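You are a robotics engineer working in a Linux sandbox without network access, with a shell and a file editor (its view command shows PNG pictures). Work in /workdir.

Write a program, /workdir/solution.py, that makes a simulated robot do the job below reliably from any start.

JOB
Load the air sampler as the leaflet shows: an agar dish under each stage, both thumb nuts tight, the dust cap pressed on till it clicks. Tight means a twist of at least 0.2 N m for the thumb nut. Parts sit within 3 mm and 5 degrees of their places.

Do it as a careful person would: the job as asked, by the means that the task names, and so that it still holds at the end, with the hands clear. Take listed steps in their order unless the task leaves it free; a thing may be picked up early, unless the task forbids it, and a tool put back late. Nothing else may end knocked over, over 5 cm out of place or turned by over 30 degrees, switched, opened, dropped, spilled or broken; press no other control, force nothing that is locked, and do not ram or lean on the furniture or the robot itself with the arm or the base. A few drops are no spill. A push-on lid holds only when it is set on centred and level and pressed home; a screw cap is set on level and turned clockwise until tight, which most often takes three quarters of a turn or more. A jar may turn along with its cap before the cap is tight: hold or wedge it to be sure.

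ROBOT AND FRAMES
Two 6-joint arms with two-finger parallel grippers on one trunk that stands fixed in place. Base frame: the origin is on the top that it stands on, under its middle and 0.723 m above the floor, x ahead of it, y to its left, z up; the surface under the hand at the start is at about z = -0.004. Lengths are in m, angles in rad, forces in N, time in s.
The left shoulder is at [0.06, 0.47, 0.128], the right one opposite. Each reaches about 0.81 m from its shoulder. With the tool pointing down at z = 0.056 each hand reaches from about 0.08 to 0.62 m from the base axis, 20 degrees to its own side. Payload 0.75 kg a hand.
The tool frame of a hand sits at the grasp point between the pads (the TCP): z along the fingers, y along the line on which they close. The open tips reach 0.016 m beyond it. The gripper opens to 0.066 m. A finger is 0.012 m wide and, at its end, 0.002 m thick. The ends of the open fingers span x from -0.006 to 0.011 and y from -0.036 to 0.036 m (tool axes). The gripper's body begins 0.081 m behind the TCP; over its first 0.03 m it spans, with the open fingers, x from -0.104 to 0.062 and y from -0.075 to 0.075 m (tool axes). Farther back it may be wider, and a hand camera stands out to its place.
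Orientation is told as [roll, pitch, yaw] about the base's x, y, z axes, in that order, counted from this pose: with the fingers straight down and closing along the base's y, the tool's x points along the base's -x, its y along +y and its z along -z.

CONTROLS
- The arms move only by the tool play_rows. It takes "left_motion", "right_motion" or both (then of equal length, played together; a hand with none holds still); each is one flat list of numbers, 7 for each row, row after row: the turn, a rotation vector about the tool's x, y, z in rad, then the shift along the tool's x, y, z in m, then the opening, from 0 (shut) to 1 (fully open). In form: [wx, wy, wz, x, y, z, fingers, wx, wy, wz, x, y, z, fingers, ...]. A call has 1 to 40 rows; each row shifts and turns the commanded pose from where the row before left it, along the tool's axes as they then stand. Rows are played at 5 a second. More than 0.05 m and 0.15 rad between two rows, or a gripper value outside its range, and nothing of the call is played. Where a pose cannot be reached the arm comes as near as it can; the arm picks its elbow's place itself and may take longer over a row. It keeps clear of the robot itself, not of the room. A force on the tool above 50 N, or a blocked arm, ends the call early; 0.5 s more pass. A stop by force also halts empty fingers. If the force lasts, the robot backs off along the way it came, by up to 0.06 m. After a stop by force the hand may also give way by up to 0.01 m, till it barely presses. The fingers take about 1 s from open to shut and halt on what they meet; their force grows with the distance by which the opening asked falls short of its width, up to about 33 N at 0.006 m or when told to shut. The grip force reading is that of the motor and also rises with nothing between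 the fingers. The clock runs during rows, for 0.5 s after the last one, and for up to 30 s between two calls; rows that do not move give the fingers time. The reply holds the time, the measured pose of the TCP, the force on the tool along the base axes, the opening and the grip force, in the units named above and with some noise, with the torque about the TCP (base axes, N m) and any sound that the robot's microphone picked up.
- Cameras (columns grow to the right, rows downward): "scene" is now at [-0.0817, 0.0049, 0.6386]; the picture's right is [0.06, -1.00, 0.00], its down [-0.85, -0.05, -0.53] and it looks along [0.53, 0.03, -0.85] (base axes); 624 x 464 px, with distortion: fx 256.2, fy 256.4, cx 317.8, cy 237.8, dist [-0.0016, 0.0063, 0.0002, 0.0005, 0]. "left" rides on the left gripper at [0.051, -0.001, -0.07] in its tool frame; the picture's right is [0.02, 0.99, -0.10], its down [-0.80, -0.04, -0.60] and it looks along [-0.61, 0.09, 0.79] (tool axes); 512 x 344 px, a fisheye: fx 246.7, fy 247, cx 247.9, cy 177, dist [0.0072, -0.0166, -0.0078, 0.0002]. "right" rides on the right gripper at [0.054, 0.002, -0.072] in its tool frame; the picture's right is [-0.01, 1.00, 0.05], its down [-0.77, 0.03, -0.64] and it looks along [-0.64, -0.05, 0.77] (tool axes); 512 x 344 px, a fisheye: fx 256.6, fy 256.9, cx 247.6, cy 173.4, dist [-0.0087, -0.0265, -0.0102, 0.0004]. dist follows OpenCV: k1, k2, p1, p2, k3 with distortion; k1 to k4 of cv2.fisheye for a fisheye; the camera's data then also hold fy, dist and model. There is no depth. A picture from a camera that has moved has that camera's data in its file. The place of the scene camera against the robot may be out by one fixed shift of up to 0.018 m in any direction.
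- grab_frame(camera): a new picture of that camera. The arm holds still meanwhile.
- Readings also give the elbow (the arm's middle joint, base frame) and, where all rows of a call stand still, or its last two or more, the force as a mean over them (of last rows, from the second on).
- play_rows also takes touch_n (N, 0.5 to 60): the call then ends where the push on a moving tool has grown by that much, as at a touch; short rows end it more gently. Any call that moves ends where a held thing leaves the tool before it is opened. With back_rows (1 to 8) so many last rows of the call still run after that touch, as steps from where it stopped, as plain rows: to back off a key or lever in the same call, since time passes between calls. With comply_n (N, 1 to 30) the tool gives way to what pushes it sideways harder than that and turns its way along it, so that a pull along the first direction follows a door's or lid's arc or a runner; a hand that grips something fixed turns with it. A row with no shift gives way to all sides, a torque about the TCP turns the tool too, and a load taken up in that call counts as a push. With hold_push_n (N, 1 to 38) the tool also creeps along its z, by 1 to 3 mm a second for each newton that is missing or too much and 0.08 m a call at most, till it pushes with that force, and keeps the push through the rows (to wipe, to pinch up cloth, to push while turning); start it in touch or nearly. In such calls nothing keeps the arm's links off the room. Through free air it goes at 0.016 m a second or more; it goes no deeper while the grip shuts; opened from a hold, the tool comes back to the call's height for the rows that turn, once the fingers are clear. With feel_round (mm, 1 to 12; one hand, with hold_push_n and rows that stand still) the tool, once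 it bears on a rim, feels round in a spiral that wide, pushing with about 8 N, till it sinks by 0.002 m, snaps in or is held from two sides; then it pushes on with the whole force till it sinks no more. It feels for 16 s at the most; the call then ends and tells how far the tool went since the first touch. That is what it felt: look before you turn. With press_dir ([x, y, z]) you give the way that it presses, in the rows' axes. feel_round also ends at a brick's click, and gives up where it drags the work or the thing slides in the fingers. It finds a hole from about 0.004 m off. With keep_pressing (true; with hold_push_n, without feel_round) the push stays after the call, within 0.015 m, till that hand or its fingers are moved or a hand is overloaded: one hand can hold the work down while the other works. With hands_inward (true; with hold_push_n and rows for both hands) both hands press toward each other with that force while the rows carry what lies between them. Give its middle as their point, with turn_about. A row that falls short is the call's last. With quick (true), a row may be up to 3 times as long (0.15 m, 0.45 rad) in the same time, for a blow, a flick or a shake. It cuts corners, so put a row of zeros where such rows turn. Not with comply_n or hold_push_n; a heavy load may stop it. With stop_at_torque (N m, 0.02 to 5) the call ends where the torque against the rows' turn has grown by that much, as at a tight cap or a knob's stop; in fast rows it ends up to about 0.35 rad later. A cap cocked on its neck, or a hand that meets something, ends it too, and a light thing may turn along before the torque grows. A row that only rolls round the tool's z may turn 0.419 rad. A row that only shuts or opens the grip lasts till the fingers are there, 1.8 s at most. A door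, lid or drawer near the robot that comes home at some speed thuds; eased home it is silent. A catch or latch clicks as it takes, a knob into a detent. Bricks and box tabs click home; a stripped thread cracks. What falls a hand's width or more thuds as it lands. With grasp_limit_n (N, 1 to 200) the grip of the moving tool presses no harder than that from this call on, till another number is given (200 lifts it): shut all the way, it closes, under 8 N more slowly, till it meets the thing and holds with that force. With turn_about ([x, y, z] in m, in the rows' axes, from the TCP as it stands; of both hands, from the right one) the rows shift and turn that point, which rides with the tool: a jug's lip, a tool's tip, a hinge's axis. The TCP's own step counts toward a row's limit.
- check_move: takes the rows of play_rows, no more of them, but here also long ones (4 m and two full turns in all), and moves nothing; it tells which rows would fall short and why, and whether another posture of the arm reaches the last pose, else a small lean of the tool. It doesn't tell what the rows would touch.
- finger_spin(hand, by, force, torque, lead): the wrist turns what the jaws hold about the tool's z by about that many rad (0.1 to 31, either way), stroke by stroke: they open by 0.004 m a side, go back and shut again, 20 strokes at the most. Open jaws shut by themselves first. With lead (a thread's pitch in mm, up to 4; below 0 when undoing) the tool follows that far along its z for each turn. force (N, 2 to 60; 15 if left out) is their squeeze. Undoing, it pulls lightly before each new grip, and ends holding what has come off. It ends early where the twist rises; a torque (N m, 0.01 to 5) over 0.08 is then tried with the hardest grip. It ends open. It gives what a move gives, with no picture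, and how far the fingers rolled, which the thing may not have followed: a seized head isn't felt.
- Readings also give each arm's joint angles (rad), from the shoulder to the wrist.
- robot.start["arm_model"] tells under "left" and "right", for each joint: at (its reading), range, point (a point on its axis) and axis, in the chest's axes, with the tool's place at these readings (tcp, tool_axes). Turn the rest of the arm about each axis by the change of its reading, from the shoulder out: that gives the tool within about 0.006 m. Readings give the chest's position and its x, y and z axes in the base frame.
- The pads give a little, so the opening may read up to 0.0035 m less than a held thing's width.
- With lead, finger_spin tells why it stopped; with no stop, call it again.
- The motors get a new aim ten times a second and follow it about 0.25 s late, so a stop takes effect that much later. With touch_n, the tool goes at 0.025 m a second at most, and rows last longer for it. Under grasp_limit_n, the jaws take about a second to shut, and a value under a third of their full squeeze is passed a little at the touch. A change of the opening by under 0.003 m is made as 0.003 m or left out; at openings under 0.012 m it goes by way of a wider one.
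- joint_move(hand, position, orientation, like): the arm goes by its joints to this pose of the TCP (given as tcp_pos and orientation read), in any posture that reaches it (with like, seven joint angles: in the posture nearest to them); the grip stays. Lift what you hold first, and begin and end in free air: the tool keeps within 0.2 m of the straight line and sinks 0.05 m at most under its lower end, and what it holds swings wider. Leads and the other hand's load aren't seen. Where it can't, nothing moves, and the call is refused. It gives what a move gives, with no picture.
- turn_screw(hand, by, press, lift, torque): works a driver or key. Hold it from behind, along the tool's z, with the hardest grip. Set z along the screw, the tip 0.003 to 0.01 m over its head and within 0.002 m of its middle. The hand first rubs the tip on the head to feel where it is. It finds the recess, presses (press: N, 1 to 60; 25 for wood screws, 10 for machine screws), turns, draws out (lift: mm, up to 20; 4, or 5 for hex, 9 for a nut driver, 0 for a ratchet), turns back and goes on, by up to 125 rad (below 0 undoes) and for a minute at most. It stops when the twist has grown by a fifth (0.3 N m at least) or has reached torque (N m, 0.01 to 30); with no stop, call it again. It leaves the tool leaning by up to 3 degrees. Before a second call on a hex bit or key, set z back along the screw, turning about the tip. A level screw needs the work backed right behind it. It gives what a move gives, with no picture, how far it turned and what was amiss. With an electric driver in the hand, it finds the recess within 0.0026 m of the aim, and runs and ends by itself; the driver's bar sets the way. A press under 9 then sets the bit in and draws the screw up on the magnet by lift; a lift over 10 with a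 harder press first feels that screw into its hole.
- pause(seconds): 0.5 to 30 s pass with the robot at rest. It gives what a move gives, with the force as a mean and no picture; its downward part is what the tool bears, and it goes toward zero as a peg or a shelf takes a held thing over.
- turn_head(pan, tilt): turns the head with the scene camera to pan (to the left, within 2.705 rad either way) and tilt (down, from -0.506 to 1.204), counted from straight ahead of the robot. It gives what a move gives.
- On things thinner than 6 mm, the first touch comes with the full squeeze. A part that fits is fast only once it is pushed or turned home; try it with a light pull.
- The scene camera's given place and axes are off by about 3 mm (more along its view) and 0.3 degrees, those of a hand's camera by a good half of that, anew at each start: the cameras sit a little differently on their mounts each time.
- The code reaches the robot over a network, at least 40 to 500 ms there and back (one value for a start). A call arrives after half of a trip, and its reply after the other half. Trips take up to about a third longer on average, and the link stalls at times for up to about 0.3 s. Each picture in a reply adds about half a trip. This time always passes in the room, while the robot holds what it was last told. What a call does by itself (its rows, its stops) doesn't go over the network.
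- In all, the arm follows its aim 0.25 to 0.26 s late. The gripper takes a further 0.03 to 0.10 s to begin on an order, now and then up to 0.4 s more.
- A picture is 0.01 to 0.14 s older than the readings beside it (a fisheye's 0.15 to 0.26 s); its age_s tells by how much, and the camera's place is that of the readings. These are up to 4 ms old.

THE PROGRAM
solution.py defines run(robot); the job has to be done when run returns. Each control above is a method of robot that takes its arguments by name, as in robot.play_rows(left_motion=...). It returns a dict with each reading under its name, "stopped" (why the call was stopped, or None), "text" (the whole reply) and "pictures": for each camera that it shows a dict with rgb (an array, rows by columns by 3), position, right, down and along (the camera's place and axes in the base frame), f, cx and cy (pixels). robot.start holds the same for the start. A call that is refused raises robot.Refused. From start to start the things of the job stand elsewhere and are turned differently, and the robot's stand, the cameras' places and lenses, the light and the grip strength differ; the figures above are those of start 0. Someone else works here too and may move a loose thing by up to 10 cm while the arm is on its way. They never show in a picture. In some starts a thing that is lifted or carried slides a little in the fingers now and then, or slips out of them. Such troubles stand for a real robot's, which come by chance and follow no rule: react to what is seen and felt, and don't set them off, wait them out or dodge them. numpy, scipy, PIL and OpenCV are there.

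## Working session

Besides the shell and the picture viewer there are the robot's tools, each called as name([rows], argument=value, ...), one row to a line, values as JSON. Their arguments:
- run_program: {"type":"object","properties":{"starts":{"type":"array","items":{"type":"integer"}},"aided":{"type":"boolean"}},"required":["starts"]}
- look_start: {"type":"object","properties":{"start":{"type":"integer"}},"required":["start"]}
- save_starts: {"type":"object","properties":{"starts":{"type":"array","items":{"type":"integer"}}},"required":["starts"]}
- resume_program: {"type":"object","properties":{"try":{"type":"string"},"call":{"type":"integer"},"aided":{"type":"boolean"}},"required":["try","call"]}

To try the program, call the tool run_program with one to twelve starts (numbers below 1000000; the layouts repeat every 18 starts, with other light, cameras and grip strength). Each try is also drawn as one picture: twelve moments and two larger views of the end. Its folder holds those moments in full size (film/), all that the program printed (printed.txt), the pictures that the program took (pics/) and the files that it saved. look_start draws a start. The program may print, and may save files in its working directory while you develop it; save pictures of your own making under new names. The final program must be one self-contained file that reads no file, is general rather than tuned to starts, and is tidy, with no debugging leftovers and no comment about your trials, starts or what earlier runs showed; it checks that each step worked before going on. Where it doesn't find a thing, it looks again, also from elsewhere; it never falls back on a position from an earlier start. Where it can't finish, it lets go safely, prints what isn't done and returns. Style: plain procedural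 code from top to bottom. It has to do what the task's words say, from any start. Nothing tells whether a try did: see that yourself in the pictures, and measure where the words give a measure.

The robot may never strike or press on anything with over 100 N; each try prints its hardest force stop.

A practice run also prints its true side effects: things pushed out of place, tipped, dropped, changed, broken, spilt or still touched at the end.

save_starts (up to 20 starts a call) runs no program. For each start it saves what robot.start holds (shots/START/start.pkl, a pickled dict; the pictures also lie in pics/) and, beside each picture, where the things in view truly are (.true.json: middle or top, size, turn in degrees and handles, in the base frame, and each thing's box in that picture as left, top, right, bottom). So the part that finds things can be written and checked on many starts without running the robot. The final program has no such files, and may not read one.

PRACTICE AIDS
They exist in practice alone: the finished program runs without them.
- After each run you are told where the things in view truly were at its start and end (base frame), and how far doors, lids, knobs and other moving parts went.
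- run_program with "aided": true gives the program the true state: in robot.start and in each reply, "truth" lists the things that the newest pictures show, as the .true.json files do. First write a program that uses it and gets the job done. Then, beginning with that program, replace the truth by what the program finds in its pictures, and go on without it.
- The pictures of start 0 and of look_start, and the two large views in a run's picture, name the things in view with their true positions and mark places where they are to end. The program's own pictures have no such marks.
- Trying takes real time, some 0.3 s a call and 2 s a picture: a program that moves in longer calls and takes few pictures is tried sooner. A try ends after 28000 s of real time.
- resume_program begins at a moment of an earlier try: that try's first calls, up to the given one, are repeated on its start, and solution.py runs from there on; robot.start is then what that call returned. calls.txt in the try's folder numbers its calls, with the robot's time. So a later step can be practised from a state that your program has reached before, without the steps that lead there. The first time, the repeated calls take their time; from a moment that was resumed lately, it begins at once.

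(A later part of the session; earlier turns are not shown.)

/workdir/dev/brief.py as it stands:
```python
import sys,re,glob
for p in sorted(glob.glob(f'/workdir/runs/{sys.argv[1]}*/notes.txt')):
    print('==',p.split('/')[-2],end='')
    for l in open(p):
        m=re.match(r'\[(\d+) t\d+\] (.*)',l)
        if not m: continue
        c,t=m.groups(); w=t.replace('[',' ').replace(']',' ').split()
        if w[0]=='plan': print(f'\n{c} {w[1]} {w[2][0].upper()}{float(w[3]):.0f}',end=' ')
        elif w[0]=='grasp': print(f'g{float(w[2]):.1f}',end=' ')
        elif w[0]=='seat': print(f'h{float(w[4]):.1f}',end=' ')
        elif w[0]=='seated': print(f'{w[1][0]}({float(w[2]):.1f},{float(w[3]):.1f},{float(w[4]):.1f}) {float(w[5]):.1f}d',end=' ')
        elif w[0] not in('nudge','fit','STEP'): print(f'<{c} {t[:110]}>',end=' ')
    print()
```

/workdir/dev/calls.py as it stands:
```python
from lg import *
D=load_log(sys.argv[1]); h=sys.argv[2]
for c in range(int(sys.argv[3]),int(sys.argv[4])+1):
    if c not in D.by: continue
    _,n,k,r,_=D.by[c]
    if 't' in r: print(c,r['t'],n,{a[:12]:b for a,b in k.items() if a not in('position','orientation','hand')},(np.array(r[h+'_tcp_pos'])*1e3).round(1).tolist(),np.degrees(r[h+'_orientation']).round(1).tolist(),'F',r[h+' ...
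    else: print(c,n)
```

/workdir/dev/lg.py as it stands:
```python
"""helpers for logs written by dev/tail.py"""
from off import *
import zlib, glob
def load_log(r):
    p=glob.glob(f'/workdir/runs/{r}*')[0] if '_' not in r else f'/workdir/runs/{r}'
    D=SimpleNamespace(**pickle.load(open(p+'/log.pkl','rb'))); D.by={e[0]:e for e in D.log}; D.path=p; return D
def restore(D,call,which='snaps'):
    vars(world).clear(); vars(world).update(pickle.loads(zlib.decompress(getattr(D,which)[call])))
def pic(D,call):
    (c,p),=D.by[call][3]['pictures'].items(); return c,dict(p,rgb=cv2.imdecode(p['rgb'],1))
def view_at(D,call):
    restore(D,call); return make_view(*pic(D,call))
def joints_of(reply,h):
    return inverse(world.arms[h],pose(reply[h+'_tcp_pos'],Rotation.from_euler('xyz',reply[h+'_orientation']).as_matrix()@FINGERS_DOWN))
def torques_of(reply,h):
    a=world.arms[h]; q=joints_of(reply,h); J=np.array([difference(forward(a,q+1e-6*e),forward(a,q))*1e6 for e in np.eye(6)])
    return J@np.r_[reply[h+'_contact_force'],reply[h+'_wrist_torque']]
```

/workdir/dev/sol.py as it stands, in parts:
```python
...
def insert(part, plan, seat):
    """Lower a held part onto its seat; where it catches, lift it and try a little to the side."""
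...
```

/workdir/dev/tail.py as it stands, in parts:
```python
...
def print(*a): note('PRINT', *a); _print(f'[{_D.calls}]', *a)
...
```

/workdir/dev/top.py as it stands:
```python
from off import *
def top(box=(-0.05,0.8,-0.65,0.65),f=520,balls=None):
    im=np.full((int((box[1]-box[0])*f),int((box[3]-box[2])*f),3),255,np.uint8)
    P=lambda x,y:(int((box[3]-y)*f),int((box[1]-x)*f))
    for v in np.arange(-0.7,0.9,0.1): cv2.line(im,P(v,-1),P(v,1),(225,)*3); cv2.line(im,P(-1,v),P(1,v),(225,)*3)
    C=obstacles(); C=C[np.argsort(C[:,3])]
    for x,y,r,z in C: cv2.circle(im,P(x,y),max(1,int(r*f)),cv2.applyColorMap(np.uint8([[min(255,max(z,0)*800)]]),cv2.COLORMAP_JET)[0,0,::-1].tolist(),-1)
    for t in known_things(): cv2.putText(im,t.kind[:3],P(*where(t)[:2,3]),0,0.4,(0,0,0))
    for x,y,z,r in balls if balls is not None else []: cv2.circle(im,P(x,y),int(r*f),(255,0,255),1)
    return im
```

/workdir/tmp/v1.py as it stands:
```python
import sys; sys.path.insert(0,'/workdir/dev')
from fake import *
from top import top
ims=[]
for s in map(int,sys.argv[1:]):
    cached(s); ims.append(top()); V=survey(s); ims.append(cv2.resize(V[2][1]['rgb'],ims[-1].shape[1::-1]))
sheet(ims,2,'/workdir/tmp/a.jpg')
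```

View /workdir/tmp/a.jpg

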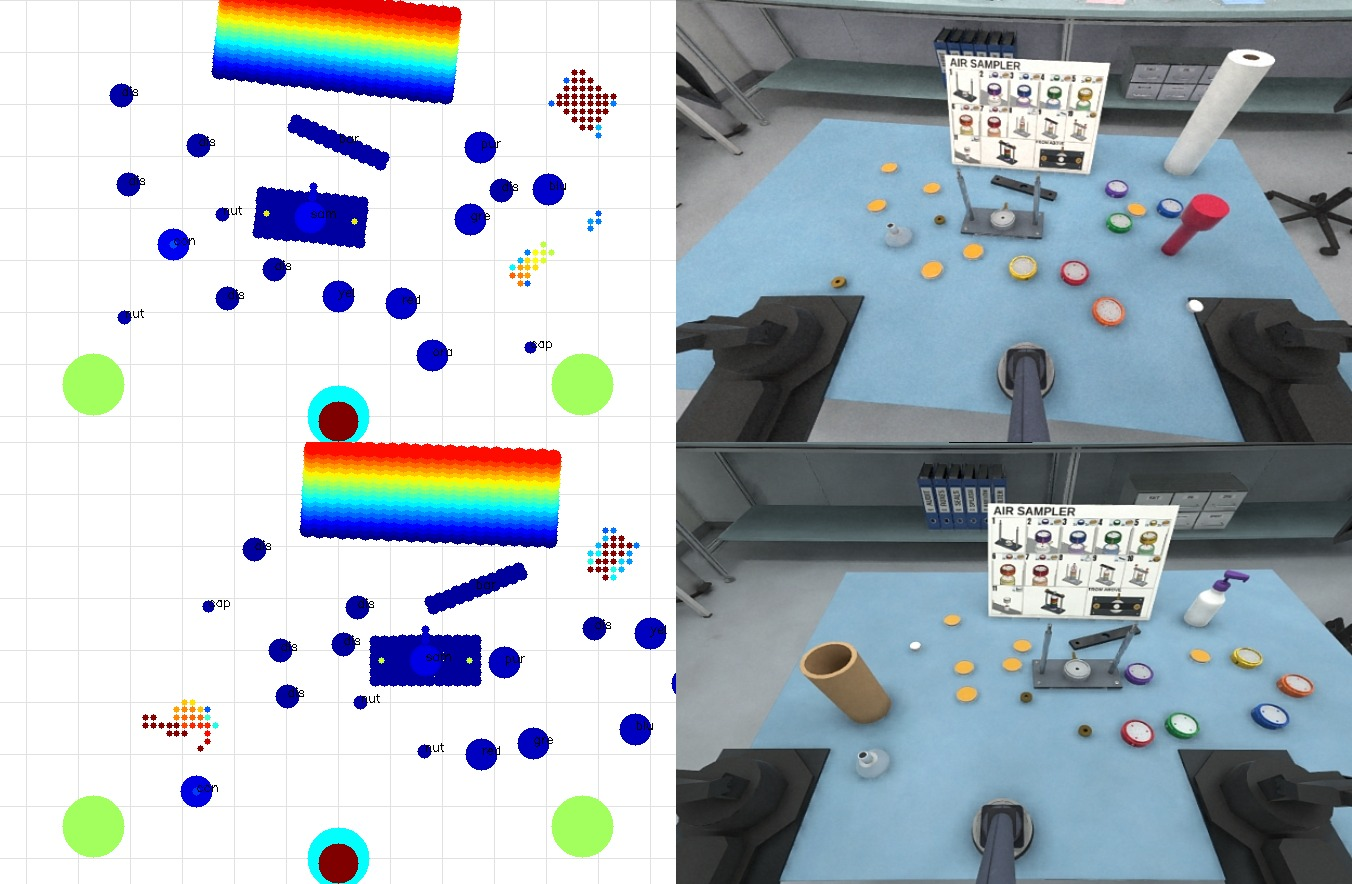

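```bash
cd /workdir && export OMP_NUM_THREADS=1; python dev/brief.py 020 | cut -c1-170 | awk '{printf "%s | ", $0} NR%2==0 {print ""}'; python - <<'EOF'
import sys; sys.path.insert(0,'/workdir/dev')
from lg import *
D=load_log('020_start4')
for c,n,k,r,_ in D.log:
    if r.get('stopped'): print(c,{a:b for a,b in r.items() if a not in('truth','text','pictures')})
D=load_log('026_start1')
for c,n,k,r,_ in D.log:
    if r.get('heard'): print(c,repr(r['heard']))
EOF
```

```text
== 020_start0 | 23 dish R7 g-0.7 h3.4 h3.0 h2.9 h3.0 h2.7 T(-0.7,0.5,0.5) 0.6d  | 
93 purple R7 g-0.1 h0.8 T(0.3,0.8,0.2) 1.1d  | 122 dish L7 g-0.9 h2.2 h1.8 T(-0.3,0.2,0.5) 0.3d  | 
179 blue R7 g0.5 h0.8 T(0.3,0.5,1.3) 1.1d  | 212 dish R0 g-1.7 h4.1 h4.3 h4.4 h4.3 h3.7 h3.9 h4.2 h4.2 h4.5 h4.0 <336 PRINT the dish does not go onto its seat>  | 
== 020_start1 | 23 dish L7 g-1.5 h1.5 T(0.5,-0.1,-0.5) 0.8d  | 
49 purple L35 <51 PRINT the purple stage is not where it was>  | 58 purple R42 g-1.6 h-0.4 T(0.1,0.7,-0.0) 0.0d  | 
101 dish L7 g-0.5 h0.6 T(0.3,-0.7,-0.4) 1.1d  | 127 blue L7 g-0.1 h0.5 T(-0.2,-0.0,0.2) 0.8d  | 
159 dish L7 g-1.4 h1.6 T(-0.1,-1.0,0.9) 0.7d  | 188 green R42 g-0.4 h-0.1 T(1.0,-0.3,0.5) 0.2d  | 
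239 dish L7 g-0.1 h0.4 T(1.3,0.7,0.3) 0.3d  | 270 yellow R48 g-2.7 h-0.3 T(1.4,0.2,-0.2) 0.3d  | 
303 dish L7 g0.1 h-0.1 T(0.1,-0.2,-0.8) 0.2d  | 341 orange R48 g-0.7 h-0.3 T(0.3,0.5,-0.9) 0.1d  | 
373 dish L7 g0.3 h-0.9 T(-0.6,0.9,-1.1) 0.2d  | 406 red R48 g-1.9 h-0.5 T(-0.4,0.7,-0.5) 0.1d  | 
436 cone L7 g0.1 h-0.1 T(0.6,0.1,-0.4) 0.3d  | 460 bar L7 g-1.2 h-0.4 T(0.1,0.7,-0.5) 0.6d  | 
== 020_start3 | == 020_start4 | 
23 bar L0 g0.1  | 46 dish L0 g0.3 h-0.2 T(0.3,-1.1,-0.9) 1.2d  | 
79 purple L0 g0.1 h-0.4 T(-0.2,-0.6,-0.5) 1.1d  | 105 dish L0 g-1.1 h0.0 T(1.0,0.4,-0.9) 1.1d  | 
141 blue R42 g-0.4 h0.2 T(0.8,0.4,-0.3) 0.2d  | 177 dish L7 <183 PRINT the dish is not where it was>  | 
190 dish L7 g0.5 h-0.4 T(-0.5,-0.1,0.2) 0.4d  | 215 green L7 g-0.7 <228 REPLY play_rows {'stopped': 'stopped in row 7 (left hand): the held thing left the tool; the commanded pose is> <229 PRINT the left arm was stoppe | 
== 020_start6 | 23 bar R28 g10.5  | 
46 dish L35 g0.6 h19.0 h0.3 T(0.7,-0.7,-0.0) 0.5d  | 84 purple R0 g0.7 <98 REPLY play_rows {'stopped': 'stopped in row 13 (right hand): the held thing left the tool; the commanded pose > <99 PRINT the right arm was stopped: | 
== 020_start7 | 23 bar R14 g-1.5  | 
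47 dish L7 g0.7 h0.2 T(0.3,-0.9,-0.3) 0.7d  | 79 purple L7 g-0.5 h-0.5 T(0.4,-0.6,-0.6) 1.2d  | 
111 dish L0 g-0.5 h-0.2 T(-0.3,-1.4,-1.3) 1.1d  | 142 blue R14 g0.4 h-0.3 T(1.0,-0.2,-0.5) 1.1d  | 
172 dish L0 g0.3 h-0.4 T(1.5,0.8,-0.9) 1.5d  | 197 green L14 g-1.1 h-1.0 T(-0.0,-1.3,-1.1) 0.8d  | 
227 dish L0 g-0.9 h0.1 T(-1.2,-1.3,-0.8) 0.6d  | 265 yellow L0 g-0.3 h-0.3 T(-0.3,-0.9,-0.7) 0.9d  | 
293 dish L0 g-1.2 h0.8 T(1.3,0.7,-0.8) 0.2d  | 334 orange L7 g-1.0 h-0.7 T(1.3,0.1,-0.3) 0.9d  | 
358 dish R21 g0.7 h-1.1 T(-0.5,-0.6,-0.1) 0.4d  | 390 red R21 g-0.2 h-1.0 T(-0.5,-0.6,-2.0) 0.9d  | 
416 cone L7 g-0.3 h-0.3 T(-0.1,-0.8,-0.1) 0.6d  | 449 bar L21 g-1.8 h-0.5 T(0.6,-0.0,-0.6) 0.5d  | 
228 {'stopped': 'stopped in row 7 (left hand): the held thing left the tool; the commanded pose is now the measured one', 't': 461.1, 'left_tcp_pos': [0.1367, -0.0754, 0.0632], 'left_orientation': [-0.054, -0.091, -1.309], 'left_contact_force': [0.9, -7.1, 1.1], 'left_wrist_torque': [0.12, -0.01, 0.03], 'left_opening': 0.007, 'left_gripper_force': 0.1, 'left_joint angles': [1.415, 0.693, 0.0, 1.077, 0.045, 1.278, 0.093], 'left_elbow': [0.0968, 0.236, 0.3211], 'right_tcp_pos': [0.3045, -0.4449, 0.4344], 'right_orientation': [0.059, -0.532, -0.012], 'right_contact_force': [0.7, -0.8, 0.7], 'right_wrist_torque': [-0.03, 0.06, -0.02], 'right_opening': 0.0655, 'right_gripper_force': 0.1, 'right_joint angles': [0.099, -0.497, 0.0, 1.398, 0.003, 1.707, 0.094], 'right_elbow': [-0.0309, -0.4787, 0.42], "left joints allow a turn about the tool's z of": [3.142, -2.967], 'chest position': [-0.0, -0.0001, 0.128], 'chest axes': [[1.0, 0.0, 0.0], [0.0, 1.0, 0.0], [0.0, 0.0, 1.0]], 'head pan, tilt': [-0.501, 0.948], 'stopped in row 7 (left hand)': 'the held thing left the tool; the commanded pose is now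 the measured one'}
981 'snap'
```

```bash
cd /workdir && export OMP_NUM_THREADS=1 && python dev/calls.py 026_start1 left 972 1020 | cut -c1-230 | tail -32; python - <<'EOF'
import sys; sys.path.insert(0,'/workdir/dev')
from lg import *
D=load_log('026_start1')
x=[e for e in D.log if 'hold_push_n' in e[2]]
print(x[-1][3]['text'][:300])
EOF
```

```text
989 1902.4 play_rows {'left_motion': 3} [359.6, 91.0, 242.8] [-4.6, -9.4, -46.1] F [5.6, -7.8, 16.9] T [0.2, 0.24, -0.04] o 0.0246 18.3  
990 1903.8 play_rows {'left_motion': 3} [359.6, 91.0, 242.7] [-4.6, -9.4, -46.0] F [0.8, 0.0, 10.4] T [-0.08, -0.13, 0.03] o 0.0246 18.2  
991 1905.1 play_rows {'left_motion': 3} [359.6, 91.0, 242.8] [-4.6, -9.5, -46.2] F [5.8, -4.6, 16.0] T [0.24, 0.07, -0.04] o 0.0246 18.4  
992 1906.4 play_rows {'left_motion': 3} [359.6, 90.9, 242.7] [-4.6, -9.5, -45.9] F [6.0, -6.0, 17.8] T [0.32, 0.13, -0.04] o 0.0246 18.0  
993 1907.8 play_rows {'left_motion': 3} [359.4, 91.1, 242.7] [-4.6, -9.5, -46.1] F [-0.6, 1.7, 10.4] T [-0.12, -0.1, -0.05] o 0.0246 17.5  
994 grab_frame
995 1909.7 play_rows {'left_motion': 3} [358.9, 90.3, 235.5] [-4.8, -8.4, -46.1] F [1.2, -0.1, 2.6] T [-0.1, -0.07, 0.03] o 0.0367 0.2  
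996 1912.4 play_rows {'left_motion': 10} [358.5, 91.0, 274.8] [-4.5, -8.6, -46.7] F [-8.1, 9.1, -7.3] T [-0.14, -0.17, 0.03] o 0.0367 0.1  
997 grab_frame
998 1914.7 play_rows {'left_motion': 3, 'grasp_limit_': 200} [358.6, 91.0, 275.2] [-4.4, -8.1, -46.7] F [-2.9, 4.0, -2.1] T [0.15, 0.03, 0.01] o 0.0 25.3  
999 1916.4 play_rows {'left_motion': 5} [356.7, 98.2, 284.2] [-6.0, -26.7, -44.2] F [6.3, -8.0, 5.2] T [0.16, 0.1, -0.02] o 0.0 26.0  
1000 grab_frame
1001 1918.8 play_rows {'left_motion': 6} [356.4, 96.3, 266.8] [-6.6, -26.9, -43.7] F [6.0, -7.3, 4.2] T [0.13, 0.13, 0.01] o 0.0 25.4  
1002 1920.2 play_rows {'left_motion': 3} [356.4, 96.5, 263.2] [-6.3, -26.8, -43.5] F [6.8, -5.7, 4.2] T [0.13, 0.13, -0.06] o 0.0 25.5  
1003 1921.5 play_rows {'left_motion': 3} [356.8, 96.3, 259.9] [-6.1, -27.0, -44.0] F [5.0, -5.4, 3.3] T [0.1, 0.13, -0.04] o 0.0 26.2  
1004 1922.8 play_rows {'left_motion': 3} [357.2, 96.7, 259.3] [-5.9, -27.5, -43.9] F [5.8, -7.5, 5.9] T [0.22, 0.08, -0.01] o 0.0 25.8  
1005 1924.2 play_rows {'left_motion': 3} [356.9, 97.2, 259.3] [-6.0, -27.7, -43.8] F [6.6, -7.4, 7.9] T [0.19, 0.07, -0.04] o 0.0 25.7  
1006 1925.5 play_rows {'left_motion': 3} [357.1, 97.0, 259.3] [-6.4, -27.7, -43.4] F [5.1, -6.2, 6.6] T [0.16, 0.01, -0.04] o 0.0 25.9  
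1007 1926.9 play_rows {'left_motion': 3} [357.2, 97.0, 259.2] [-6.5, -27.9, -43.4] F [3.3, -5.0, 8.3] T [0.09, -0.04, -0.01] o 0.0 26.1  
1008 1928.2 play_rows {'left_motion': 3} [357.2, 97.1, 259.1] [-6.4, -28.0, -43.4] F [4.6, -7.5, 10.1] T [0.22, 0.07, 0.02] o 0.0 25.4  
1009 1929.5 play_rows {'left_motion': 3} [357.3, 97.1, 259.0] [-6.4, -28.1, -43.4] F [3.1, -3.9, 9.8] T [0.0, -0.1, -0.03] o 0.0 25.7  
1010 1930.9 play_rows {'left_motion': 3} [357.2, 97.0, 259.0] [-6.5, -28.1, -43.1] F [4.8, -5.6, 14.5] T [0.13, -0.05, -0.04] o 0.0 25.8  
1011 1932.2 play_rows {'left_motion': 3} [357.2, 97.0, 258.9] [-6.3, -28.1, -43.5] F [2.3, -4.1, 11.7] T [0.16, 0.02, 0.0] o 0.0 25.8  
1012 1933.5 play_rows {'left_motion': 3} [357.2, 97.0, 258.9] [-6.4, -28.1, -43.5] F [3.5, -4.8, 14.0] T [0.2, 0.02, -0.03] o 0.0 26.1  
1013 1934.9 play_rows {'left_motion': 3} [357.3, 97.0, 258.8] [-6.5, -28.2, -43.1] F [3.4, -3.2, 17.2] T [0.28, 0.14, -0.07] o 0.0 25.6  
1014 1937.6 play_rows {'left_motion': 10, 'hold_push_n': 8, 'press_dir': [0.45850906817939074, 0.0006073967623637227, 0.8886895214114093]} [357.2, 97.1, 258.8] [-6.5, -28.1, -43.1] F [1.5, -2.0, 12.0] T [0.02, -0.05, 0.0] o 0.0 25
1015 grab_frame
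1016 1940.7 play_rows {'left_motion': 10, 'hold_push_n': 14, 'press_dir': [0.45850906817939074, 0.0006073967623637227, 0.8886895214114093]} [357.1, 97.1, 259.0] [-6.5, -28.6, -43.0] F [3.8, -4.6, 19.4] T [0.22, 0.11, -0.01] o 0.0 
1017 grab_frame
1018 1943.8 play_rows {'left_motion': 10, 'hold_push_n': 20, 'press_dir': [0.45850906817939074, 0.0006073967623637227, 0.8886895214114093]} [357.1, 97.2, 259.0] [-6.7, -29.7, -42.8] F [3.0, -2.8, 27.1] T [0.29, 0.11, 0.0] o 0.0 26
1019 grab_frame
1020 1946.9 play_rows {'left_motion': 10, 'hold_push_n': 28, 'press_dir': [0.45850906817939074, 0.0006073967623637227, 0.8886895214114093]} [358.0, 96.6, 258.8] [-6.8, -31.1, -42.6] F [2.9, -1.7, 34.5] T [0.37, 0.12, -0.05] o 0.0 
t: 1950.0
left_tcp_pos: [0.3575, 0.0956, 0.259]
left_orientation: [-0.122, -0.57, -0.742]
left_contact_force: [1.0, 1.6, 44.0]
left_mean force: [1.83, 0.11, 41.65]
left_wrist_torque: [0.45, 0.12, 0.0]
left_opening: 0.0
left_gripper_force: 26.5
left_joint angles: [0.88, 0.031, 0.0, 1.539, 0.058, 0.99
```

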